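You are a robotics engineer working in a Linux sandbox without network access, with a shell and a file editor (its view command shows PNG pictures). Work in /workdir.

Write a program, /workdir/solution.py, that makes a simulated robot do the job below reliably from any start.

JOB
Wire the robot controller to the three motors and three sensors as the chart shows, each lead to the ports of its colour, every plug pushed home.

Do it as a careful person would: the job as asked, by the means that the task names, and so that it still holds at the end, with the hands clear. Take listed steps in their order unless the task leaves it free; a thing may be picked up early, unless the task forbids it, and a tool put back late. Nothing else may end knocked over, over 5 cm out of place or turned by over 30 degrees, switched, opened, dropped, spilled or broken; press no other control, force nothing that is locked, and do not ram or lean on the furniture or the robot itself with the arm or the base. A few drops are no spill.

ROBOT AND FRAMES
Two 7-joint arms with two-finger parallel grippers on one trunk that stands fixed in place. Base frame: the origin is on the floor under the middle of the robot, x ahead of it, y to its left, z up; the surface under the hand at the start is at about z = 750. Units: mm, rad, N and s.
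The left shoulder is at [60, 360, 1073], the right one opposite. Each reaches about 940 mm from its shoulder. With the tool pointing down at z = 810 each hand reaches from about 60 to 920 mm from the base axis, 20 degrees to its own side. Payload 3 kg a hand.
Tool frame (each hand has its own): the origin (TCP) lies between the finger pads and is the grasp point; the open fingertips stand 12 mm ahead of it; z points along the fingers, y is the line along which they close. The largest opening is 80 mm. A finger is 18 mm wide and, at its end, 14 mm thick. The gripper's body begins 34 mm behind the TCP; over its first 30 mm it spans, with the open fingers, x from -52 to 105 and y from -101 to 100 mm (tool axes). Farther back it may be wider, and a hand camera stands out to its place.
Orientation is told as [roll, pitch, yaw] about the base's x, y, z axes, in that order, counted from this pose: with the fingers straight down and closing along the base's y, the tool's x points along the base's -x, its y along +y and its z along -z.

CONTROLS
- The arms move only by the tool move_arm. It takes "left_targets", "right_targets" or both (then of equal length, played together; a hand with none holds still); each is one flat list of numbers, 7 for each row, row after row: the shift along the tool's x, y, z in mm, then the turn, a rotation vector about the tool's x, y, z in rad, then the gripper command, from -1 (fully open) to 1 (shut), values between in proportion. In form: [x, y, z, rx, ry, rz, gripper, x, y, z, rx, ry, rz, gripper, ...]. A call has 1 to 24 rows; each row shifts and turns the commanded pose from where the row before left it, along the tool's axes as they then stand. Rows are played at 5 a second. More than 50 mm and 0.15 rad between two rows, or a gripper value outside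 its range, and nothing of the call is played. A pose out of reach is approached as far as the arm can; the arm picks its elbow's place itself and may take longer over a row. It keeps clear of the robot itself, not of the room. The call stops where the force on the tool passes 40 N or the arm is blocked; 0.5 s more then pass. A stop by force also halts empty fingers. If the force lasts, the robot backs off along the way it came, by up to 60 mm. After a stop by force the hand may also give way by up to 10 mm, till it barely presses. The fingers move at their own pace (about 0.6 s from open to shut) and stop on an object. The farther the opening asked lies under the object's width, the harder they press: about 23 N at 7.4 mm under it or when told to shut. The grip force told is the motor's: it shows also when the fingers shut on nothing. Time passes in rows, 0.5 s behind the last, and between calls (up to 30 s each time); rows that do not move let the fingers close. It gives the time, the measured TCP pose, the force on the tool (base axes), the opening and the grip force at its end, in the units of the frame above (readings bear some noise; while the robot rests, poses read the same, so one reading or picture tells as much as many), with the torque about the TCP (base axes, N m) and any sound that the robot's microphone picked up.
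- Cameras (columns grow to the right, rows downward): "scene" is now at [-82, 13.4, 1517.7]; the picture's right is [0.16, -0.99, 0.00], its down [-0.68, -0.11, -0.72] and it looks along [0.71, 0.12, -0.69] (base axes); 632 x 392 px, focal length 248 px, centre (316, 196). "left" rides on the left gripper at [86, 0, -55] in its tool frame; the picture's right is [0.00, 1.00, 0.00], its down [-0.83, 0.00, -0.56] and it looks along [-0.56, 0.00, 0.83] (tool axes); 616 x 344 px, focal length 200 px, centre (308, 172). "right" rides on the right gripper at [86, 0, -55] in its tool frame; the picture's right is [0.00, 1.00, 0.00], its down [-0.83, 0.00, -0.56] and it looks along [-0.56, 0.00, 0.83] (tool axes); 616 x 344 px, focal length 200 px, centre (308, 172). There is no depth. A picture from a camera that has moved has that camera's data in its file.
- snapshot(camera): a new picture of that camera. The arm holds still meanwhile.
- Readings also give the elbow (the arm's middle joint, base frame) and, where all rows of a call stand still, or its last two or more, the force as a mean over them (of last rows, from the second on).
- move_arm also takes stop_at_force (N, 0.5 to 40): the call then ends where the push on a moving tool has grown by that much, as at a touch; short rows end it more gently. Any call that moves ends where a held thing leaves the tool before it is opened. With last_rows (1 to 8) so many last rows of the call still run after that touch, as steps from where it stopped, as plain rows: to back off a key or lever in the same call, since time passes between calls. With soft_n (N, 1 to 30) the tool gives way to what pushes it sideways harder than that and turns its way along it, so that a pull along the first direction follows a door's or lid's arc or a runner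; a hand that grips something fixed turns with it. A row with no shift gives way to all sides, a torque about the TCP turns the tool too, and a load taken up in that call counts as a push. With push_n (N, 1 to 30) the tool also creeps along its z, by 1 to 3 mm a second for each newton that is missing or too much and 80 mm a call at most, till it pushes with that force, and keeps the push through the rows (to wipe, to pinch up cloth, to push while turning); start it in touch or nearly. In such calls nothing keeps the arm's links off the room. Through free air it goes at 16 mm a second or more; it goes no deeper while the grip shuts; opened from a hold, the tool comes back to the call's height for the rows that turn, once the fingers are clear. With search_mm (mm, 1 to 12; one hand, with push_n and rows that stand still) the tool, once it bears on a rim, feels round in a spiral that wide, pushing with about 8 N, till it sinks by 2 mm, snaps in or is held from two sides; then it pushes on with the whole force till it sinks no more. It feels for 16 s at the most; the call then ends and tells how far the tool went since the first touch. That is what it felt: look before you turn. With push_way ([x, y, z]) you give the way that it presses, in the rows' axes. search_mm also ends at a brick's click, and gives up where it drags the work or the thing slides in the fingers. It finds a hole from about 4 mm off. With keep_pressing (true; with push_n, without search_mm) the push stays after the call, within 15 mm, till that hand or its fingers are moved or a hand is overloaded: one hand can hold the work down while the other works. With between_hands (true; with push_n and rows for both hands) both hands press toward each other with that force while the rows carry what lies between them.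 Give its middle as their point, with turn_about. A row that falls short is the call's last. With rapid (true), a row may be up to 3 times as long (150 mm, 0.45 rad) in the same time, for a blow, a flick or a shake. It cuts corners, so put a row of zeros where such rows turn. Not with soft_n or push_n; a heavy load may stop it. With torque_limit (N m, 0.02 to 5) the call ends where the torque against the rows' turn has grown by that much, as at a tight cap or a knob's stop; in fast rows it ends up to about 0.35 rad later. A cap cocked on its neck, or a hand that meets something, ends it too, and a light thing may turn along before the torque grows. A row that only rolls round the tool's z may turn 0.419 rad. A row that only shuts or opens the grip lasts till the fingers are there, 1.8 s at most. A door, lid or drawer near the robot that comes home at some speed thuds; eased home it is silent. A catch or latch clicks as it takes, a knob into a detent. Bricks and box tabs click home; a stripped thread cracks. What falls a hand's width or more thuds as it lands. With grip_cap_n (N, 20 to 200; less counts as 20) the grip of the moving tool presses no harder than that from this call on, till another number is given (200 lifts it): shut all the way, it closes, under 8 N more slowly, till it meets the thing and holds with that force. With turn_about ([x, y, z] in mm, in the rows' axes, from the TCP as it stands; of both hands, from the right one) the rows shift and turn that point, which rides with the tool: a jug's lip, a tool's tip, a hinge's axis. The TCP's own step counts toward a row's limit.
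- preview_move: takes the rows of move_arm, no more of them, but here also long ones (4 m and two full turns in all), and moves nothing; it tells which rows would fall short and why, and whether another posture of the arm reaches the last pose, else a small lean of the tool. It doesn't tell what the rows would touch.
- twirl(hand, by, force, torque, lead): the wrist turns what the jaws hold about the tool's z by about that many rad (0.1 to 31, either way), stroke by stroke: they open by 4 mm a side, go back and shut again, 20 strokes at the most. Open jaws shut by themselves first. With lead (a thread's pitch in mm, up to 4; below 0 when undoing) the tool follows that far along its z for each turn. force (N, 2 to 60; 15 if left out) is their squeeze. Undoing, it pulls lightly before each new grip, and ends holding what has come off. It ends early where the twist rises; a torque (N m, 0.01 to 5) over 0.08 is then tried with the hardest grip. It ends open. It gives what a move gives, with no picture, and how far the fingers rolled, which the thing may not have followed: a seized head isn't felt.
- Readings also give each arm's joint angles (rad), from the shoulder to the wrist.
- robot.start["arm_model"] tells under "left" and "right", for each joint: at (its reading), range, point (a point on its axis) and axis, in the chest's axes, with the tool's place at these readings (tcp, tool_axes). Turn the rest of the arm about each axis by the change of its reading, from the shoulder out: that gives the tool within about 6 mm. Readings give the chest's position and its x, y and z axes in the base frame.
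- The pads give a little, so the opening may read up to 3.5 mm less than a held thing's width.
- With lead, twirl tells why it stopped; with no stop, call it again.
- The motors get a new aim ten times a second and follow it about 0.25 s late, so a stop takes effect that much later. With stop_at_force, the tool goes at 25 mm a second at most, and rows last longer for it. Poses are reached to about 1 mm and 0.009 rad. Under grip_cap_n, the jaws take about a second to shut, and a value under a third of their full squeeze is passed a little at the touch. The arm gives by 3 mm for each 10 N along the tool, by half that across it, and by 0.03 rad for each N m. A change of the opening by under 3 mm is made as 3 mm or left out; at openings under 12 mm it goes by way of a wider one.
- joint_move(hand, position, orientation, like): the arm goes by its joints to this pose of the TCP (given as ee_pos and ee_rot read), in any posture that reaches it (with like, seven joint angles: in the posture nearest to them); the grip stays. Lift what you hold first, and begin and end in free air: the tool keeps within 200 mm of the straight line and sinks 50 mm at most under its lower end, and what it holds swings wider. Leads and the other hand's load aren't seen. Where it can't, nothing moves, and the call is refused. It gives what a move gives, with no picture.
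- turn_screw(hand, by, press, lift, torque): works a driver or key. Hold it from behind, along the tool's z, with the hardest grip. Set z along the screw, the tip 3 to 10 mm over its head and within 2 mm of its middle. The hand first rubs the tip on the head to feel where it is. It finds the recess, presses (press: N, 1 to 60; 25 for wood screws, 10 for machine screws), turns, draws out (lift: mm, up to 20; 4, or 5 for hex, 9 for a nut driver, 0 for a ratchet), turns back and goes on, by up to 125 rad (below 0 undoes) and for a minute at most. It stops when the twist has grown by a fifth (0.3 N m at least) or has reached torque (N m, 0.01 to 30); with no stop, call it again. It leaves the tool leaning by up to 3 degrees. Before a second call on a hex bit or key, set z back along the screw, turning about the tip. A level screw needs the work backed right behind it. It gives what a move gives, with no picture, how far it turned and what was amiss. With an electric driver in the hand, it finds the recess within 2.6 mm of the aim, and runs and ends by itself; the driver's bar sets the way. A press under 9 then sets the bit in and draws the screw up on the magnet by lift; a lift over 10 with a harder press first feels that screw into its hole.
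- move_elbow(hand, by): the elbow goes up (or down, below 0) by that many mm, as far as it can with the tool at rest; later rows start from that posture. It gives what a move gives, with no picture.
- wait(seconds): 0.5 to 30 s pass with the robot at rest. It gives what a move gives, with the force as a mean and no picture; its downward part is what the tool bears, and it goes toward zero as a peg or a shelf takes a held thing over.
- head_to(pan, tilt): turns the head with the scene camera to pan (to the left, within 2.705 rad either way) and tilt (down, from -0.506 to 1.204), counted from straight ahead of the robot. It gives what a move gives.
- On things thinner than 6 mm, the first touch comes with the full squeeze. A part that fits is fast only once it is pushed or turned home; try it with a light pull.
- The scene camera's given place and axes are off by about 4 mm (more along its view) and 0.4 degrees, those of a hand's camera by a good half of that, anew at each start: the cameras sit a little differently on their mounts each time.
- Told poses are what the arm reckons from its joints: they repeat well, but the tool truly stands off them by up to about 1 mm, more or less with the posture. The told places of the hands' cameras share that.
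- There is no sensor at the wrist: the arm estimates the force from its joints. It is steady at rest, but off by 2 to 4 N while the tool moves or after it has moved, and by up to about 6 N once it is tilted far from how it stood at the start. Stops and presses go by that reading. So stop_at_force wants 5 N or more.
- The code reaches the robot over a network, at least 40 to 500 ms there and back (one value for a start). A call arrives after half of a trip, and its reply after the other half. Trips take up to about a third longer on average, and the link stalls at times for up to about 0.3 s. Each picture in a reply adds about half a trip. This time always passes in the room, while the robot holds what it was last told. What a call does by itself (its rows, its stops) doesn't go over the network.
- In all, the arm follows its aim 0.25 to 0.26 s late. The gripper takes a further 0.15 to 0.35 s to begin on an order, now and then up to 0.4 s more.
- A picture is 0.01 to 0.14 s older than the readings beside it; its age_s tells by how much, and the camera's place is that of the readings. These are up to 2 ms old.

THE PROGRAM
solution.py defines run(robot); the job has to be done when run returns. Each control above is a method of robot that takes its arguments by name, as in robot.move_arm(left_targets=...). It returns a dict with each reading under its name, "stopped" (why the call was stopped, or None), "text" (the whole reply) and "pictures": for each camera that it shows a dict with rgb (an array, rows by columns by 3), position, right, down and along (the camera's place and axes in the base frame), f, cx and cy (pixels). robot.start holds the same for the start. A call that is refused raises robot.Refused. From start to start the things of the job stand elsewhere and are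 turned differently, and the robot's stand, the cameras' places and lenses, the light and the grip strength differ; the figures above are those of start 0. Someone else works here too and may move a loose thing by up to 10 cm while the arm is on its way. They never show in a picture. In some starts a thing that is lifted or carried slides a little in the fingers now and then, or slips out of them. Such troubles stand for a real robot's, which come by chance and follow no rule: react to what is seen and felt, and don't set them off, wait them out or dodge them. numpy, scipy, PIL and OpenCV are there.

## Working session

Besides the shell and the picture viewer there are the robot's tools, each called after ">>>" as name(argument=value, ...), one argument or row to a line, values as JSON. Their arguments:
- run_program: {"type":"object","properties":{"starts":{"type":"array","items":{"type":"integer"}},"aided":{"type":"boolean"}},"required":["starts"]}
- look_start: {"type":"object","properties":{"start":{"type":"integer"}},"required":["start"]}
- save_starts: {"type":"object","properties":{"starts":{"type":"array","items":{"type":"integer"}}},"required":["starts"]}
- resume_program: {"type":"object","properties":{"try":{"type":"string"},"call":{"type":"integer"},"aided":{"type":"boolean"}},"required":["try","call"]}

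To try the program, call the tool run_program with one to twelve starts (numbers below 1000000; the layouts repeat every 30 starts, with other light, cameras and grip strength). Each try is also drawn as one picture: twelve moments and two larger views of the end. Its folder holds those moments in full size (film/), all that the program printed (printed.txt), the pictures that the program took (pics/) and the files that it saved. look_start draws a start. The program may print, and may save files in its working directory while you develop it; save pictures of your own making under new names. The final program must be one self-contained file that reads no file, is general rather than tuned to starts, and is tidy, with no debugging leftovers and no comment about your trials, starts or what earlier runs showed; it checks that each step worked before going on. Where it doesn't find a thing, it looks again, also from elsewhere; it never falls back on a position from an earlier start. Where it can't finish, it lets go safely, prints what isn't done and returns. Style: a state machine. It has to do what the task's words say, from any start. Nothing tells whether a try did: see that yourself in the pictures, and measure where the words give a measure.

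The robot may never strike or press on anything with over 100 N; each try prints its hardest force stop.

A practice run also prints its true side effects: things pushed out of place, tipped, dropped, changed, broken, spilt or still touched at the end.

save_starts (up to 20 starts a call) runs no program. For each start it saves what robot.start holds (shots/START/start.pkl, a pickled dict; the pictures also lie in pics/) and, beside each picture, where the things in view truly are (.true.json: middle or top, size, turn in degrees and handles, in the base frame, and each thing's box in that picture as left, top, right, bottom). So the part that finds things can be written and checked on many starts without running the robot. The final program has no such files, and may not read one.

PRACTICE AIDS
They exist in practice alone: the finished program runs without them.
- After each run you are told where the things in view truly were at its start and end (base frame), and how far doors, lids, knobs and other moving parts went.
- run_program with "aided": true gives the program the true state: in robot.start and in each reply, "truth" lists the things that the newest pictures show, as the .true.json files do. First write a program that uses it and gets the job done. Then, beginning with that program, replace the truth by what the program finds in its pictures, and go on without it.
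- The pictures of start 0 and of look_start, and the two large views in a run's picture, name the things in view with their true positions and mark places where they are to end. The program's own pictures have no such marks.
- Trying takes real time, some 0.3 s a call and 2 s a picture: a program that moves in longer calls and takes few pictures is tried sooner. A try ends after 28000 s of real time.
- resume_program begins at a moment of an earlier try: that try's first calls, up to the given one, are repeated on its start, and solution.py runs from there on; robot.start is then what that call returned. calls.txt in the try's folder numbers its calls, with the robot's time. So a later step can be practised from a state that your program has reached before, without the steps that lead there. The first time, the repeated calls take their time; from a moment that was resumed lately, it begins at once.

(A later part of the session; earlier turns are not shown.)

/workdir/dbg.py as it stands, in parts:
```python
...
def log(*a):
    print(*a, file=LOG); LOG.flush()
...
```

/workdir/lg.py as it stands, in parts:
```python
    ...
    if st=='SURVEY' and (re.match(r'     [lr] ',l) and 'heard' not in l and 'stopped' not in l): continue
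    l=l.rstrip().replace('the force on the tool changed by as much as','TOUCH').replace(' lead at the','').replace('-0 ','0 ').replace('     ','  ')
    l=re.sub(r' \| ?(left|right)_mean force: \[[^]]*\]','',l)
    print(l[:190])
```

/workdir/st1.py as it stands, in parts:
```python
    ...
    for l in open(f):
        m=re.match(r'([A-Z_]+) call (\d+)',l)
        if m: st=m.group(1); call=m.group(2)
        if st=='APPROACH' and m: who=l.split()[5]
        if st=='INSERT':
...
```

```bash
cd /workdir && python rv.py 18:2:13-16 18:12:13-14,34-35 18:13:15-18 18:17:30-32,38 18:24:17-19,41 18:28:18-21 -c 4 -z 1.0 -h 235 -d 300; for s in 2 12 13 17 24 28; do echo == $s; grep -B7 "heard: pop" runs/018_start$s/log.txt | grep -A7 -E "^(LET_GO|MOVE_ASIDE|GRASP)|r 10 ->|r 8 ->" | grep -v -E "pic|fit|sight" | cut -c1-150; done
```

```text
== 2
MOVE_ASIDE call 525 t 969.2 
     l 43r 10 -> (617.3,259.3,770.5|r1 p-3 y-46) F [ 2.8 -0.8  0.2] w 3.1 t 973.3  stopped in row 18 (left hand): the force on the tool changed by as 
     l 3r 8 -> (617.5,258.6,765.1|r1 p-3 y-46) F [ 5.1 -1.6  1.6] w 3.1 t 974.6   
LET_GO call 528 t 974.6 
     l 2r  -> (620.0,258.0,767.2|r1 p-4 y-46) F [4.7 0.4 0. ] w 25.6 t 976.8   
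     l 4r  -> (618.1,259.0,818.3|r1 p-3 y-46) F [ 6.1 -1.4 -2.7] w 25.6 t 978.3   
SURVEY call 530 t 978.3 
     l 9r  -> (577.8,215.7,925.4|r-0 p8 y-0) F [ 0.8  0.8 -1. ] w 79.8 t 980.7 heard: pop  
== 12
MOVE_ASIDE call 510 t 871.0 
     l 28r 10 -> (560.4,204.1,781.4|r-0 p-3 y-21) F [4.8 0.7 1.4] w 2.5 t 876.5  stopped in row 24 (left hand): the force on the tool changed by as mu
     l 6r 8 -> (560.8,203.7,764.1|r-0 p-3 y-22) F [5.7 1.4 3. ] w 2.5 t 878.3   
LET_GO call 513 t 878.3 
     l 2r  -> (566.0,205.0,766.7|r-0 p-3 y-22) F [5.7 0.  3. ] w 23.2 t 880.9   
     l 4r  -> (563.2,205.0,817.3|r-0 p-3 y-21) F [12.6  1.3 -2.5] w 23.2 t 882.3   
SURVEY call 515 t 882.3 
     l 6r  -> (614.3,194.5,925.4|r0 p-4 y0) F [-0.8  0.4  0.6] w 80.0 t 884.0 heard: pop  
--
MOVE_ASIDE call 1314 t 2075.8 
     l 22r 10 -> (582.2,199.3,781.7|r-0 p-3 y-22) F [-0.4  1.1  1.4] w 3.2 t 2080.8   
     l 6r 8 -> (582.7,198.9,763.9|r-0 p-3 y-22) F [-0.4  0.7  1.5] w 3.2 t 2082.5   
LET_GO call 1316 t 2082.5 
     l 2r  -> (582.7,198.9,764.0|r-0 p-3 y-22) F [-0.3  0.7  1.6] w 26.2 t 2088.3   
     l 4r  -> (582.4,199.0,819.0|r-0 p-3 y-22) F [-1.2  1.8 -0.1] w 26.2 t 2089.7   
SURVEY call 1318 t 2089.7 
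     l 6r  -> (619.0,195.4,925.6|r0 p-4 y-0) F [-0.8 -0.1  0.4] w 80.0 t 2091.4 heard: pop  
== 13
     l 12r 8 -> (619.3,-54.0,770.9|r0 p-17 y39) F [-1.2  1.   0.8] w 22.4 t 967.0  stopped in row 12 (left hand): the force on the tool changed by as 
     l 2r  -> (619.2,-54.9,772.4|r-0 p-17 y39) F [-1.4 -0.5  2.8] w 3.3 t 968.4   
MOVE_ASIDE call 531 t 968.4 
     l 37r 10 -> (574.5,32.1,788.7|r-1 p-18 y32) F [ 7.  -4.   1.7] w 2.6 t 975.3  stopped in row 4 (left hand): the force on the tool changed by as m
     l 6r 8 -> (574.8,31.4,775.2|r-1 p-18 y32) F [ 9.6 -5.1  4.3] w 2.3 t 977.1   
LET_GO call 534 t 977.1 
     l 2r  -> (579.3,28.4,778.9|r-2 p-18 y31) F [ 9.  -5.1  2.2] w 21.4 t 979.3   
     l 4r  -> (572.1,32.1,827.3|r-1 p-17 y31) F [-0.6 -0.8  0. ] w 22.4 t 980.7 heard: pop  
== 17
     l 4r 10 -> (707.0,37.2,802.7|r1 p-18 y-1) F [ 1.  -1.4  1.2] w 13.9 t 675.9   
     l 25r 20 -> (724.9,37.8,802.9|r0 p-18 y-0) F [-19.8   4.2   4.9] w 13.9 t 682.2   
     l 7r 30 -> (725.0,37.8,802.7|r0 p-18 y-1) F [-5.   1.   3.2] w 13.9 t 684.2  stopped in row 7 (left hand): the force on the tool passed its limit
     l 6r  -> (705.2,36.6,801.4|r0 p-18 y-1) F [-0.8 -0.3  1.2] w 13.9 t 686.0 heard: pop  
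--
MOVE_ASIDE call 1233 t 1950.1 
     l 27r 10 -> (617.9,283.1,783.0|r0 p-17 y22) F [ 2.7 -3.9  1.8] w 3.1 t 1956.6   
     l 6r 8 -> (619.1,283.4,767.6|r0 p-17 y22) F [ 2.2 -3.8  1.5] w 3.1 t 1958.4   
LET_GO call 1236 t 1958.4 
     l 2r  -> (619.7,282.8,768.4|r0 p-17 y22) F [ 4.6 -5.7  2.4] w 25.6 t 1959.7   
     l 4r  -> (619.1,282.9,821.2|r0 p-17 y22) F [ 5.7 -5.  -1.3] w 25.6 t 1961.1   
SURVEY call 1238 t 1961.1 
     l 7r  -> (525.0,374.5,926.0|r0 p8 y0) F [ 1.  -1.4  1.3] w 80.0 t 1963.0 heard: pop  
--
     l 12r  -> (620.2,157.8,818.9|r-0 p-3 y23) F [-0.5 -2.   1.4] w 39.9 t 2369.8   
GRASP call 1497 t 2369.8 
     l 1r  -> (621.1,157.5,812.9|r0 p-3 y22) F [ 0.6 -1.7  1. ] w 22.9 t 2371.1   
     l 6r 8 -> (621.1,157.0,784.6|r0 p-3 y22) F [-0.1 -2.3  0.7] w 22.9 t 2372.8   
     l 11r 8 -> (621.0,156.6,763.0|r-0 p-3 y23) F [ 1.  -2.4  1.2] w 22.9 t 2375.6   
     l 2r  -> (621.0,156.6,763.0|r-0 p-3 y23) F [ 1.  -2.4  1.1] w 3.1 t 2377.0   
MOVE_ASIDE call 1501 t 2377.0 
     l 22r 10 -> (542.8,135.2,782.4|r-0 p-3 y23) F [-0.5 -0.6  0.3] w 3.1 t 2382.0 heard: pop stopped in row 22 (left hand): the force on the tool cha
== 24
     r 4r 10 -> (659.9,-10.9,802.4|r-0 p-19 y-0) F [-0.2  0.4  0. ] w 13.9 t 243.4   
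     r 25r 20 -> (676.3,-11.2,802.7|r-1 p-18 y0) F [-19.1  -4.8   5.6] w 13.9 t 250.6   
     r 8r 30 -> (679.1,-11.3,802.3|r-1 p-17 y0) F [-32.3  -8.5   6.5] w 14.0 t 253.1   
     r 6r  -> (668.3,-11.4,801.2|r-0 p-20 y0) F [ 2.8  1.6 -6.6] w 13.9 t 255.1 heard: pop  
--
MOVE_ASIDE call 670 t 1319.9 
     l 29r 10 -> (533.7,286.0,784.5|r-0 p-17 y22) F [3.3 0.8 2.2] w 3.7 t 1325.6  stopped in row 24 (left hand): the force on the tool changed by as m
     l 6r 8 -> (534.7,285.8,767.3|r-0 p-17 y22) F [4.5 1.1 5.6] w 3.7 t 1327.6   
LET_GO call 673 t 1327.6 
     l 2r  -> (536.2,285.4,768.5|r-0 p-17 y22) F [3.3 0.2 4.6] w 25.4 t 1330.0   
     l 4r  -> (533.9,285.7,820.8|r-0 p-17 y22) F [ 4.7  0.1 -0.8] w 25.4 t 1331.7   
SURVEY call 675 t 1331.7 
     l 6r  -> (568.5,405.3,925.7|r-0 p-4 y0) F [0.  1.2 1.2] w 80.0 t 1334.4 heard: pop  
--
MOVE_ASIDE call 1549 t 2848.7 
     l 34r 10 -> (548.5,119.9,780.2|r-0 p-3 y22) F [-0.5  2.3  2.3] w 3.6 t 2857.1   
     l 6r 8 -> (548.9,120.1,764.9|r-0 p-3 y22) F [2.2 1.4 5.9] w 3.6 t 2859.1   
LET_GO call 1552 t 2859.1 
     l 2r  -> (548.9,120.4,764.7|r-0 p-3 y23) F [1.6 2.9 4.7] w 24.2 t 2860.5   
     l 4r  -> (549.0,119.9,818.5|r-0 p-3 y23) F [1.1 1.6 0.6] w 25.4 t 2862.1   
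SURVEY call 1554 t 2862.1 
     l 11r  -> (479.9,484.8,927.0|r-0 p8 y-0) F [-0.5 -2.6  2.8] w 80.0 t 2865.1 heard: pop  
== 28
     r 3r 10 -> (756.8,-77.0,803.5|r0 p-18 y-0) F [ 0.1  2.3 -0.3] w 17.2 t 86.3   
     r 25r 20 -> (774.1,-76.7,803.2|r-0 p-18 y-0) F [-21.3  -1.8   4.5] w 17.2 t 93.5   
     r 7r 30 -> (774.2,-76.6,803.1|r-0 p-18 y-0) F [-4.7  1.7  1.7] w 17.2 t 95.7  stopped in row 7 (right hand): the force on the tool passed its lim
     r 6r  -> (753.9,-77.5,801.8|r0 p-18 y-0) F [ 1.2 -0.2 -0.3] w 17.2 t 97.7 heard: pop  
--
--
     r 1r 10 -> (756.4,-77.0,804.8|r0 p-17 y-0) F [ 1.2  0.4 -0.2] w 17.2 t 99.2   
     r 25r 20 -> (774.2,-76.7,803.3|r-0 p-17 y-1) F [-20.6  -1.9   2.9] w 17.2 t 106.4   
     r 8r 30 -> (774.2,-76.8,803.1|r0 p-18 y-0) F [-7.  -0.6  3.4] w 17.2 t 108.8  stopped in row 8 (right hand): the force on the tool passed its lim
     r 6r  -> (754.1,-77.2,803.7|r0 p-18 y-0) F [-0.4  1.   0.4] w 17.2 t 110.9 heard: pop  
--
--
     r 4r 10 -> (757.4,-111.5,802.9|r-0 p-18 y-0) F [-1.6  0.5  0.2] w 13.8 t 268.1   
     r 26r 20 -> (775.4,-110.9,803.0|r-0 p-18 y-0) F [-25.6  -3.2   7.4] w 13.8 t 275.6   
     r 8r 30 -> (775.5,-110.9,802.9|r-0 p-17 y-0) F [-6.6  0.   3.2] w 13.8 t 277.8  stopped in row 7 (right hand): the force on the tool passed its l
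     r 6r  -> (756.2,-110.6,801.8|r-0 p-18 y0) F [-1.2 -1.1  1.3] w 13.8 t 279.8 heard: pop  
--
MOVE_ASIDE call 785 t 1540.7 
     r 36r 10 -> (494.9,-74.7,780.5|r0 p-3 y-22) F [6.1 1.  4.7] w 3.0 t 1549.9  stopped in row 12 (right hand): the force on the tool changed by as m
     r 6r 8 -> (495.6,-75.2,764.0|r0 p-3 y-22) F [7.  0.  4.2] w 3.0 t 1551.9   
LET_GO call 788 t 1551.9 
     r 2r  -> (497.8,-75.5,765.1|r0 p-3 y-22) F [ 1.7 -0.1  2.4] w 23.2 t 1554.8   
     r 4r  -> (493.8,-74.7,817.6|r0 p-3 y-22) F [ 2.7 -2.   1.2] w 23.2 t 1556.4   
SURVEY call 790 t 1556.4 
     r 10r  -> (578.8,-411.0,925.7|r0 p8 y0) F [0.1 0.8 1.3] w 79.8 t 1560.0 heard: pop, thud  
```

View /workdir/v/a.png

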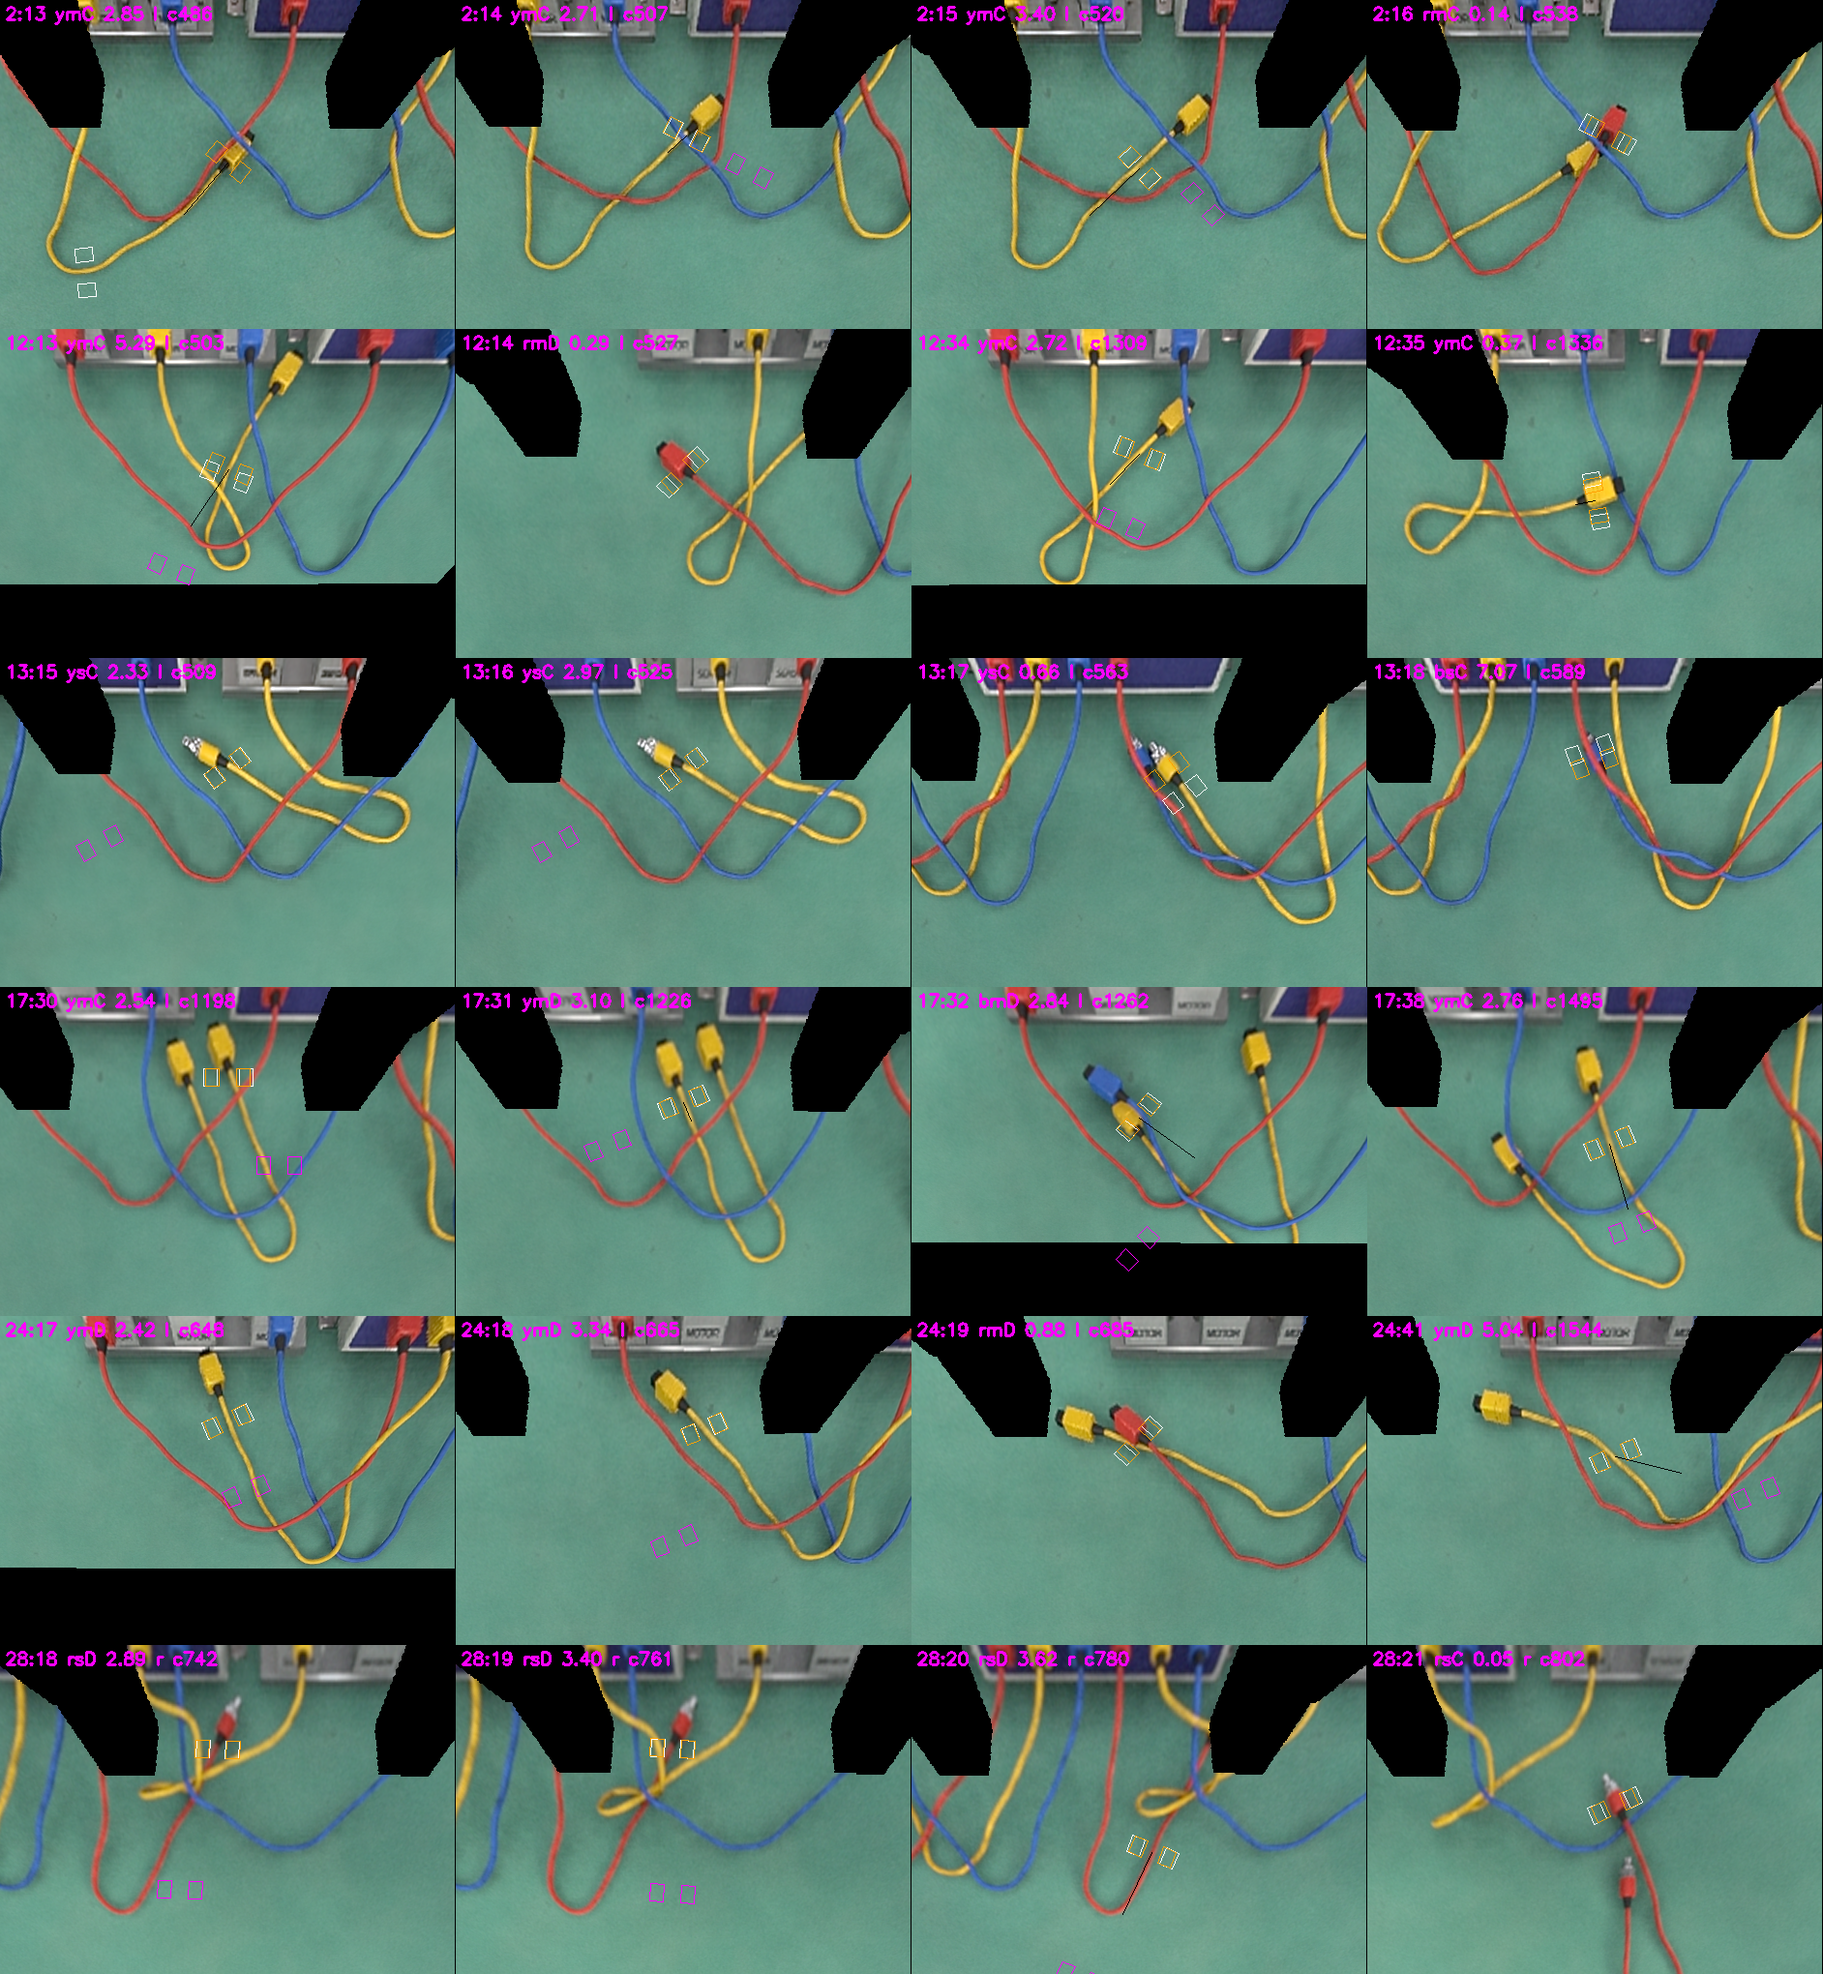

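```bash
cd /workdir && python rv.py 18:0:7-9,12 18:0:14 18:4:9-11,13-14 18:5:15-17 18:12:9-12 18:13:12-14 18:24:12-16 18:25:10-14 -c 5 -z 0.85 -h 220 -d 290
```

```text
(no output)
```

View /workdir/v/a.png

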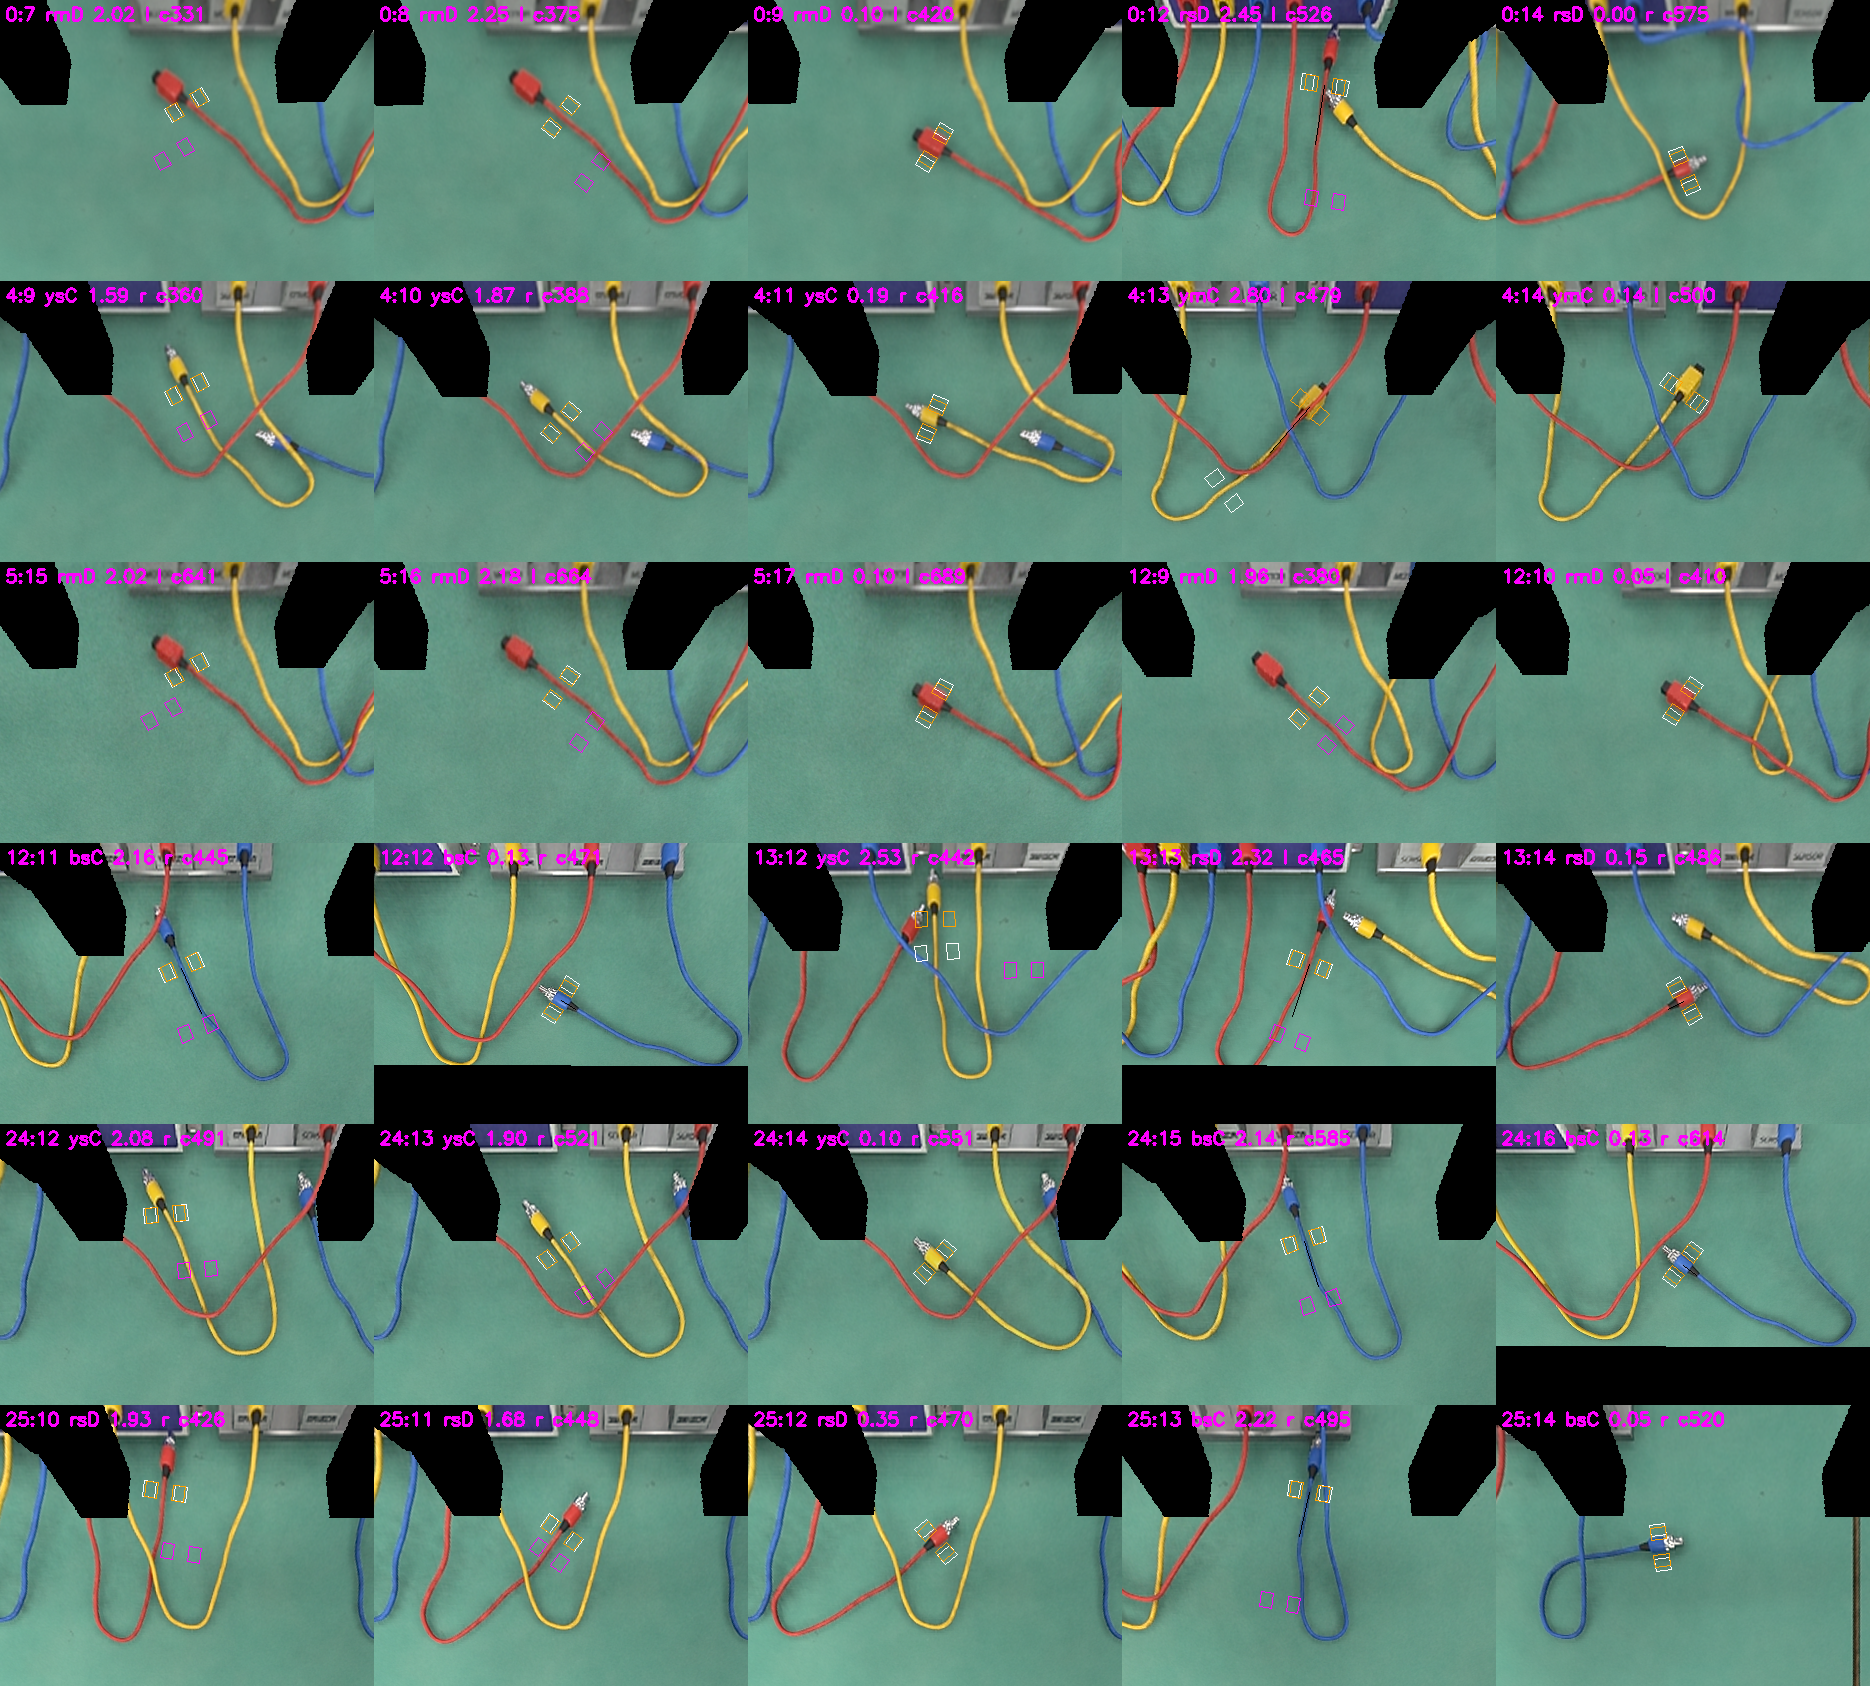

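```bash
cd /workdir && cat > rl.py <<'E'
import sys,re,glob,pickle
# rl.py run start round[,round]  : log of these rounds (approach .. before survey)
run,st=sys.argv[1:3]; ks=[int(k) for k in sys.argv[3].split(',')]
f=(glob.glob(f'/workdir/runs/{int(run):03d}_start{st}/log.txt') or glob.glob(f'/workdir/runs/{int(run):03d}_start{st}_*/log.txt'))[0]
k=-1;on=False
for l in open(f):
    m=re.match(r'([A-Z_]+) call (\d+)',l)
    if m:
        if m.group(1) in('APPROACH','PRESS','FINISH'): k+=1; on=k in ks
        if m.group(1)=='SURVEY': on=False
    if on:
        l=l.rstrip().replace('the force on the tool changed by as much as','TOUCH').replace('-0 ','0 ').replace('     ','  ').replace('(left hand): ','').replace('(right hand): ','')
        l=re.sub(r' \| ?(left|right)_mean force: \[[^]]*\]','',l); l=re.sub(r' t [\d.]+','',l); l=re.sub(r' +',' ',l)
        print(l[:170])
E
python rl.py 18 2 7; python rl.py 18 13 3 | tail -16; python rl.py 18 17 0,47 | grep -A12 INSERT; python rl.py 18 18 3 | tail -14; python rl.py 18 5 12 | tail -22
```

```text
APPROACH call 284 bsD 0.00 r (703.2,-239.6,765.4|r0 p-18 y-51) open 27.0 back 3 land 3 ret 0
 l 8r -> (450.2,479.3,1030.4|r0 p0 y-0) F [1.2 0.1 0.6] w 79.8
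 r 12r -> (705.7,-242.1,819.7|r0 p-18 y-51) F [-1.2 0.6 1.6] w 37.2
 pic 109
 fit blue sensor (703.5,-243.5,755.7|r-2 p0 y-52) score 0.74 moved [ 0.2 -2.2 0.5]
GRASP call 287
 r 1r -> (701.1,-241.1,815.0|r0 p-18 y-52) F [-1.1 1.2 -0.6] w 27.1
 r 6r 8 -> (701.5,-241.5,787.5|r0 p-18 y-52) F [-1.7 0.7 -0.1] w 27.1
 r 12r 8 -> (702.0,-240.7,766.3|r0 p-18 y-52) F [-3.3 0.2 1.8] w 27.1
 r 2r -> (702.0,-240.7,766.3|r0 p-18 y-52) F [-3.2 0.3 1.8] w 13.9
CARRY call 291
 r 19r 14 -> (745.5,-284.5,803.7|r0 p-18 y-1) F [-0.5 0.5 0.9] w 13.9
INSERT call 292
 pic 110
 fit blue sensor (745.6,-284.8,795.3|r0 p1 y-0) score 0.66 moved [-3.3 0.1 0.1]
 sight nose [-25.1 -0.4 0. ] deg [-0.2 0.8 -0.3] port [ 796. -284.3 794.5] held (-0.1,0.1,-8.7|r0 p1 y0)
 r 6r 10 -> (766.8,-283.7,803.7|r0 p-19 y0) F [-1.9 -0.9 0.5] w 13.9
 pic 111
 fit blue sensor (766.3,-284.1,795.0|r0 p0 y-0) score 0.64 moved [-0.7 -0. 0.2]
 sight nose [-4.3 0.4 0.2] deg [-0.1 0.1 0.1] port [ 795.9 -284. 794.8] held (-0.8,0.1,-8.5|r0 p1 y0)
PUT_BACK call 295
 r 11r 14 -> (700.9,-241.7,830.9|r0 p-18 y-52) F [-1.8 -2.3 -2. ] w 13.9
 r 22r 8 -> (701.5,-241.7,766.5|r0 p-18 y-52) F [-1.9 -0.4 1.2] w 13.9
LET_GO call 297
 r 2r -> (701.4,-241.7,766.5|r0 p-18 y-52) F [-2.3 -0.2 1.4] w 22.9
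 r 4r -> (701.2,-241.9,821.1|r0 p-18 y-52) F [-0.5 -0.5 -1.1] w 22.9
 r 1r -> (550.3,-179.7,815.4|r0 p-18 y26) F [-1.3 -0.5 -1. ] w 27.1
 r 6r 8 -> (549.9,-178.9,787.4|r0 p-18 y26) F [ 0. -0.1 0.1] w 27.1
 r 11r 8 -> (550.4,-179.1,765.6|r0 p-18 y26) F [-0.9 -1. -0.1] w 27.1
 r 2r -> (550.3,-179.1,765.6|r0 p-18 y26) F [-0.8 -0.9 -0.2] w 13.9
CARRY call 152
 r 17r 14 -> (650.2,-234.3,802.4|r0 p-18 y1) F [ 0. -0.6 0. ] w 13.5
INSERT call 153
 pic 60
 fit blue sensor (653.1,-234.5,789.0|r0 p-14 y1) score 0.61 moved [-0.3 0. -5.8]
 sight nose [-18.9 0.8 0.5] deg [ 0. -13.5 0.5] port [ 696.4 -234.7 794. ] held (2.5,0.0,-13.9|r0 p-13 y0)
PUT_BACK call 154
 r 9r 14 -> (550.0,-178.3,830.5|r0 p-18 y26) F [ 0.7 -0.7 0.6] w 13.5
 r 22r 8 -> (550.9,-178.4,774.4|r0 p-18 y26) F [0.1 0.1 1.1] w 13.5 stopped in row 21 TOUCH
LET_GO call 156
 r 2r -> (550.9,-178.5,774.3|r0 p-18 y26) F [-0.3 -0.5 -0.2] w 23.4
 r 4r -> (550.2,-178.3,829.1|r0 p-18 y26) F [-0.7 0.6 -1. ] w 23.4
INSERT call 44
 pic 18
 fit blue sensor (694.4,-285.3,795.2|r0 p1 y-0) score 0.76 moved [-1.7 -0. -0.4]
 sight nose [-24.1 -1.1 0.9] deg [-0.1 0.8 -0.1] port [ 744.5 -284.3 793.9] held (1.3,-0.0,-8.3|r0 p1 y0)
PUT_BACK call 45
 r 6r 14 -> (650.9,-244.4,830.2|r0 p-18 y-1) F [ 2.5 -1.1 -0.9] w 13.7
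 r 22r 8 -> (652.0,-244.1,765.5|r0 p-18 y-1) F [-0.3 0.1 0.8] w 13.7
LET_GO call 47
 r 2r -> (651.9,-244.1,765.2|r0 p-18 y-1) F [-0.7 0.4 1.1] w 22.9
 r 4r -> (651.2,-244.3,820.3|r0 p-18 y-1) F [ 0.4 0.4 -0.4] w 22.7
APPROACH call 1839 bsD 0.10 r (606.8,-213.7,765.4|r0 p-18 y-55) open 27.0 back 3 land 3 ret 0
 l 6r -> (448.6,479.3,1027.9|r0 p-1 y0) F [ 1. -1.8 -0.2] w 79.6
 r 12r -> (606.4,-212.5,821.6|r0 p-18 y-55) F [-0.3 -0.4 0.2] w 36.5
--
INSERT call 1847
 pic 667
 fit blue sensor (694.7,-285.9,794.3|r0 p1 y-0) score 0.76 moved [-1.1 0. -0.7]
 sight nose [-23.2 -1.8 -0.5] deg [ 0.3 1.2 -0.2] port [ 743.7 -284. 793.9] held (1.3,0.0,-9.0|r0 p2 y0)
 r 5r 10 -> (712.6,-283.4,803.1|r0 p-19 y0) F [-2.2 0. -0.7] w 13.7
 pic 668
 fit blue sensor (713.4,-283.3,794.2|r0 p1 y0) score 0.70 moved [-0.4 -0. 0.1]
 sight nose [-5.4 1. -0.1] deg [-0.3 0.6 0.3] port [ 744.6 -284.5 793.9] held (0.9,-0.0,-9.0|r0 p2 y0)
PUT_BACK call 1850
 r 12r 14 -> (607.0,-215.5,830.2|r0 p-18 y-55) F [ 1.8 -2.2 -0.9] w 13.7
 r 22r 8 -> (606.8,-215.2,766.1|r0 p-18 y-55) F [ 0.1 -1.3 1. ] w 13.7
LET_GO call 1852
 r 2r -> (607.0,-215.3,765.0|r0 p-18 y-55) F [-0.4 -0.7 0.6] w 22.7
INSERT call 157
 pic 61
 fit blue sensor (747.6,-282.8,796.1|r0 p1 y-1) score 0.66 moved [-1.1 -0.1 0.2]
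 sight nose [-22.9 1.1 1. ] deg [ 0.1 1.2 -0.5] port [ 795.3 -284.4 794.8] held (0.9,-0.1,-6.7|r0 p2 y-0)
 r 5r 10 -> (764.6,-284.8,800.5|r0 p-19 y0) F [-0.9 0.3 0.8] w 14.0
 pic 62
 fit blue sensor (765.7,-284.5,794.0|r0 p0 y-0) score 0.68 moved [-0.3 -0. 0. ]
 sight nose [-4.7 -0.4 -1. ] deg [ 0.3 0.5 -0.1] port [ 795.5 -284.5 794.6] held (0.5,-0.1,-6.7|r0 p2 y-0)
PUT_BACK call 160
 r 13r 14 -> (630.6,-240.8,830.8|r0 p-18 y-68) F [-1.4 0.1 -0.1] w 13.6
 r 22r 8 -> (631.2,-241.3,765.8|r0 p-18 y-68) F [-1.3 0.4 0.9] w 13.6
LET_GO call 162
 r 2r -> (631.1,-241.4,765.6|r0 p-18 y-68) F [-1.3 0.3 1. ] w 22.8
 r 4r -> (630.8,-241.2,820.7|r0 p-18 y-68) F [-1.8 0.9 -0.2] w 22.8
GRASP call 530
 l 3r -> (694.6,4.2,813.3|r0 p-3 y3) F [-1. 0.6 -0.5] w 22.7
 l 6r 8 -> (695.6,5.5,785.6|r0 p-3 y3) F [-0.5 -0.7 0.9] w 22.7
 l 11r 8 -> (694.9,4.1,763.8|r0 p-3 y3) F [-0.1 0.2 0.6] w 22.7
 l 2r -> (694.8,3.9,763.9|r0 p-3 y3) F [-0.3 -0.1 0.7] w 22.7
 l 16r 10 -> (653.0,2.4,765.8|r0 p-18 y4) F [ 0.8 0.5 -0.2] w 22.7
 pic 202
 fit yellow sensor (644.7,5.8,759.7|r0 p10 y2) score 0.65 moved [-11.2 3.8 -1.1]
 l 4r 10 -> (641.7,5.8,766.5|r0 p-18 y3) F [ 0.5 -0.3 -0.6] w 22.7
 l 2r -> (641.9,5.9,766.5|r0 p-18 y3) F [ 0.4 -0.1 -0.7] w 14.1
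CARRY call 538
 l 16r 14 -> (746.9,56.6,804.1|r0 p-18 y2) F [-1.1 -0.6 -0.3] w 14.1
INSERT call 539
 pic 203
 fit yellow sensor (742.1,55.6,798.6|r0 p13 y1) score 0.73 moved [-7. -0.7 3.2]
 sight nose [-27.3 1. -1.9] deg [-0.1 12.9 0.7] port [794.9 55.5 794.4] held (-4.2,-0.5,-5.7|r0 p13 y-1)
PUT_BACK call 540
 l 9r 14 -> (652.7,2.9,830.6|r0 p-18 y4) F [-0.2 1.2 -1.1] w 14.1
 l 22r 8 -> (653.2,3.2,768.6|r0 p-18 y3) F [0.6 1. 4.6] w 14.1
LET_GO call 542
 l 2r -> (653.4,3.1,769.1|r0 p-18 y3) F [-0.2 -0.4 0.7] w 23.1
 l 4r -> (651.8,3.1,820.4|r0 p-18 y3) F [ 0.2 -0.7 -2. ] w 23.1
```

```bash
cd /workdir && python rl.py 18 0 7 | head -12; python rl.py 18 13 15 | head -10;  python rl.py 18 2 13,14 | grep -v -E "pic|LET_GO"; python rl.py 18 4 13 | grep -v -E "pic|LET_GO"; python rl.py 18 5 18,19,22 | grep -v -E "pic|LET_GO";  python rv.py 18:5:18-25 18:13:18-28 18:24:49-50 -c 6 -z 1.1 -h 140 -d 270
```

```text
APPROACH call 331 rmD 2.02 l (709.5,415.1,766.2|r0 p-17 y31) open 23.0 back 24 land 24 ret 0 goal (651.6,430.6,766.2|r0 p-17 y31)
 r 9r -> (450.0,-480.9,1031.2|r0 p0 y-0) F [-0.1 0.5 1. ] w 80.0
 l 10r -> (709.5,415.0,822.1|r0 p-17 y31) F [ 1.6 -1.5 0. ] w 39.5
 pic 131
 fit red motor (725.3,433.0,757.6|r2 p1 y52) score 0.72 moved [-0.1 -0.7 0.1]
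GRASP call 334
 l 1r -> (709.6,414.4,816.7|r0 p-17 y32) F [ 2.9 1.1 -0.3] w 22.4
 l 6r 8 -> (711.3,414.4,788.3|r0 p-17 y32) F [-0.7 1.4 2.7] w 22.4
 l 12r 8 -> (710.7,413.5,774.7|r0 p-17 y32) F [2.6 0.2 3.3] w 22.6 stopped in row 12 TOUCH
LET_GO call 337
 l 2r -> (710.6,413.1,774.6|r0 p-17 y32) F [2.1 0.1 4. ] w 25.5
 l 4r -> (710.7,415.3,828.6|r0 p-17 y32) F [ 3.3 -0.2 -0.7] w 25.6
APPROACH call 509 ysC 2.33 l (619.0,-54.0,765.7|r0 p-17 y37) open 20.0 back 24 land 24 ret 0 goal (541.1,77.9,765.7|r0 p-17 y29)
 r 15r -> (449.9,-478.8,1030.7|r0 p0 y0) F [ 0.2 0.1 -0.1] w 79.9
 l 16r -> (618.7,-53.2,820.2|r0 p-17 y37) F [-0.2 0. 0.2] w 37.3
 pic 182
 fit yellow sensor (631.0,-32.1,757.1|r1 p2 y62) score 0.67 moved [0.9 0.6 0.3]
GRASP call 512
 l 1r -> (619.1,-53.4,815.8|r0 p-17 y39) F [-1.5 1. 1.8] w 20.5
 l 6r 8 -> (619.4,-52.8,787.4|r0 p-17 y39) F [-0.5 1.1 0.4] w 20.5
 l 11r 8 -> (620.4,-53.7,773.2|r0 p-17 y39) F [-0.7 1.5 1.2] w 20.5 stopped in row 11 TOUCH
LET_GO call 515
APPROACH call 486 ymC 2.85 l (667.4,193.2,765.7|r0 p-18 y-40) open 23.0 back 9 land 191 ret 70
 l 10r -> (667.5,191.8,819.9|r0 p-18 y-40) F [-1.4 0.3 1.5] w 39.7
 fit yellow motor (673.8,189.0,757.2|r2 p2 y-40) score 0.49 moved [-1.4 0.9 -0.6]
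GRASP call 488
 l 10r -> (552.8,341.6,813.2|r0 p-3 y-86) F [ 0.4 0.2 -0.8] w 22.7
 l 6r 8 -> (553.6,342.9,786.1|r0 p-3 y-85) F [-0.9 0.3 0.8] w 22.7
 l 12r 8 -> (553.8,342.9,763.2|r0 p-3 y-85) F [-1. 0.6 0. ] w 22.7
 l 2r -> (553.8,342.9,763.2|r0 p-3 y-85) F [-1.1 0.5 0. ] w 25.6
 l 68r 10 -> (666.3,194.6,766.0|r0 p-18 y-40) F [-1.3 0.1 0.7] w 25.6
 fit yellow motor (676.5,183.2,760.1|r3 p-6 y-48) score 0.05 moved [ 5.8 -2.6 2.6]
 l 2r -> (666.7,195.4,766.3|r0 p-18 y-40) F [-0.9 -0.3 0.6] w 3.6
 l 2r -> (666.4,194.3,766.0|r0 p-18 y-40) F [-1.1 -0.5 0.7] w 26.5
 l 4r -> (666.1,194.0,821.6|r0 p-18 y-40) F [-1.5 0.2 -2. ] w 26.5
APPROACH call 507 ymC 2.71 l (695.5,176.4,765.3|r0 p-17 y-27) open 16 back 24 land 24 ret 25 goal (658.0,111.4,765.3|r0 p-17 y-27)
 l 9r -> (696.0,176.4,820.1|r0 p-17 y-27) F [-0.4 -0.1 1.8] w 39.9
 fit yellow motor (712.1,159.6,756.6|r-1 p1 y-47) score 0.61 moved [-0.4 0.6 -0.1]
GRASP call 509
 l 1r -> (695.8,177.2,815.0|r0 p-17 y-28) F [-0.7 -0.3 2. ] w 16.0
 l 6r 8 -> (695.1,176.8,787.1|r0 p-17 y-28) F [0.1 0.9 3.7] w 16.0
 l 11r 8 -> (696.1,176.8,775.5|r0 p-17 y-27) F [ 0. -0.2 0.9] w 16.0 stopped in row 10 TOUCH
 l 2r -> (696.1,176.9,775.4|r0 p-17 y-27) F [ 0.3 -0.1 0.9] w 26.0
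 l 4r -> (696.2,176.4,830.2|r0 p-17 y-27) F [-1.2 0.4 -0.2] w 26.0
APPROACH call 479 ymC 2.80 l (686.1,143.4,765.4|r0 p-18 y-41) open 23.0 back 3 land 143 ret 70
 l 10r -> (686.0,143.9,820.9|r0 p-18 y-41) F [0.8 0.3 2.2] w 39.8
 fit yellow motor (689.4,140.8,755.7|r0 p0 y-41) score 0.61 moved [1.2 0.2 0.7]
GRASP call 481
 l 7r -> (588.9,244.5,812.5|r0 p-3 y-53) F [ 1.6 -0.5 0.8] w 23.0
 l 6r 8 -> (589.4,244.2,786.4|r0 p-3 y-52) F [-1.8 0.8 2.6] w 23.0
 l 12r 8 -> (589.4,244.4,763.1|r0 p-3 y-52) F [2.9 0.9 2. ] w 23.0
 l 2r -> (589.3,244.5,763.1|r0 p-3 y-53) F [2.2 2.2 2.6] w 26.0
 l 52r 10 -> (654.0,169.4,762.7|r0 p-3 y-31) F [-0.2 1.1 0.3] w 26.0 stopped in row 14 TOUCH
 fit yellow motor (702.1,124.9,756.4|r0 p-2 y-49) score 0.42 moved [19.9 -3.5 2.1]
 l 2r -> (654.0,169.9,762.6|r0 p-3 y-31) F [0.1 0.8 0.6] w 3.2
 l 2r -> (654.0,169.9,762.6|r0 p-3 y-31) F [0.1 0.8 0.6] w 26.2
 l 4r -> (653.8,169.5,818.0|r0 p-3 y-31) F [ 0.3 2.1 -1.4] w 26.2
APPROACH call 720 ysC 2.87 l (712.2,52.5,765.4|r0 p-18 y41) open 23.0 back 6 land 171 ret 70
 l 10r -> (712.5,51.5,820.1|r0 p-18 y41) F [-0.8 0.2 -0.3] w 37.4
 fit yellow sensor (717.5,56.2,756.9|r-1 p0 y40) score 0.67 moved [ 0.5 -0.6 -0.3]
GRASP call 722
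 l 9r -> (584.0,-48.8,814.5|r0 p-18 y36) F [ 0.5 -1.6 -1.5] w 23.3
 l 6r 8 -> (583.0,-48.2,788.3|r0 p-18 y36) F [ 0.3 -1.2 0.4] w 23.3
 l 12r 8 -> (583.3,-47.5,780.9|r0 p-18 y36) F [-0.8 -0.3 -0.4] w 23.3 left hand out of reach, approached as far as the arm can: row 5 (row 5: joint 1, 2, 7 at its end (1 
 l 2r -> (583.2,-47.7,780.9|r0 p-18 y36) F [-0.9 -0.5 -0.6] w 23.3
 l 4r -> (583.1,-49.0,836.3|r0 p-18 y36) F [ 0.1 0. -1.3] w 23.3
APPROACH call 733 ysC 4.13 l (714.0,54.3,765.4|r0 p-18 y40) open 16 back 3 land 183 ret 70
 l 10r -> (712.9,53.6,820.3|r0 p-18 y39) F [ 0.1 -0.4 0.9] w 37.4
 fit yellow sensor (717.7,56.3,756.4|r-3 p1 y40) score 0.63 moved [ 1.1 -0.8 0. ]
GRASP call 735
 l 9r -> (599.9,-39.3,816.3|r0 p-18 y39) F [-0.5 0. -1.7] w 16.4 left hand out of reach, approached as far as the arm can: row 8 (row 8: joint 1, 2, 7 at its end (1 is at
 l 9r 8 -> (593.9,-41.3,809.5|r0 p-18 y40) F [0.4 0.2 1.4] w 16.4 left hand out of reach, approached as far as the arm can: row 3 (row 3: joint 1, 2, 7 at its end (1 is a
 l 26r 8 -> (590.5,-43.5,799.1|r0 p-18 y39) F [0.1 0.6 0.1] w 16.4
 l 2r -> (590.5,-43.5,799.1|r0 p-18 y39) F [ 0. 0.4 -0.1] w 23.3
 l 4r -> (591.0,-42.9,853.9|r0 p-18 y38) F [ 0.4 0.6 -1.5] w 23.3
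APPROACH call 774 ysC 5.47 l (713.6,54.2,765.4|r0 p-18 y40) open 16 back 3 land 195 ret 70
 l 10r -> (714.6,52.9,820.6|r0 p-18 y40) F [0.3 0.8 0.9] w 36.5
 fit yellow sensor (717.0,56.2,756.9|r0 p1 y40) score 0.68 moved [ 0.9 -0.7 -0.1]
GRASP call 776
 l 10r -> (610.2,-30.1,816.2|r0 p-18 y42) F [-1.3 1.1 -0.4] w 15.5 left hand out of reach, approached as far as the arm can: row 8 (row 8: joint 1, 2, 7 at its end (1 is 
 l 13r 8 -> (608.7,-32.1,814.2|r0 p-18 y42) F [-0.3 0.5 -0.2] w 15.5 left hand out of reach, approached as far as the arm can: row 2 (row 2: joint 1, 2, 7 at its end (1 i
 l 37r 8 -> (602.2,-35.9,804.8|r0 p-18 y41) F [ 0.1 1.3 -1.2] w 15.5 left hand out of reach, approached as far as the arm can: row 5 (row 5: joint 1, 2, 7 at its end (1 i
 l 2r -> (602.5,-36.5,804.8|r0 p-18 y41) F [ 0.5 1.3 -1.3] w 22.5
 l 4r -> (601.9,-36.1,859.9|r0 p-18 y41) F [-0.7 0.4 -1.7] w 22.5
```

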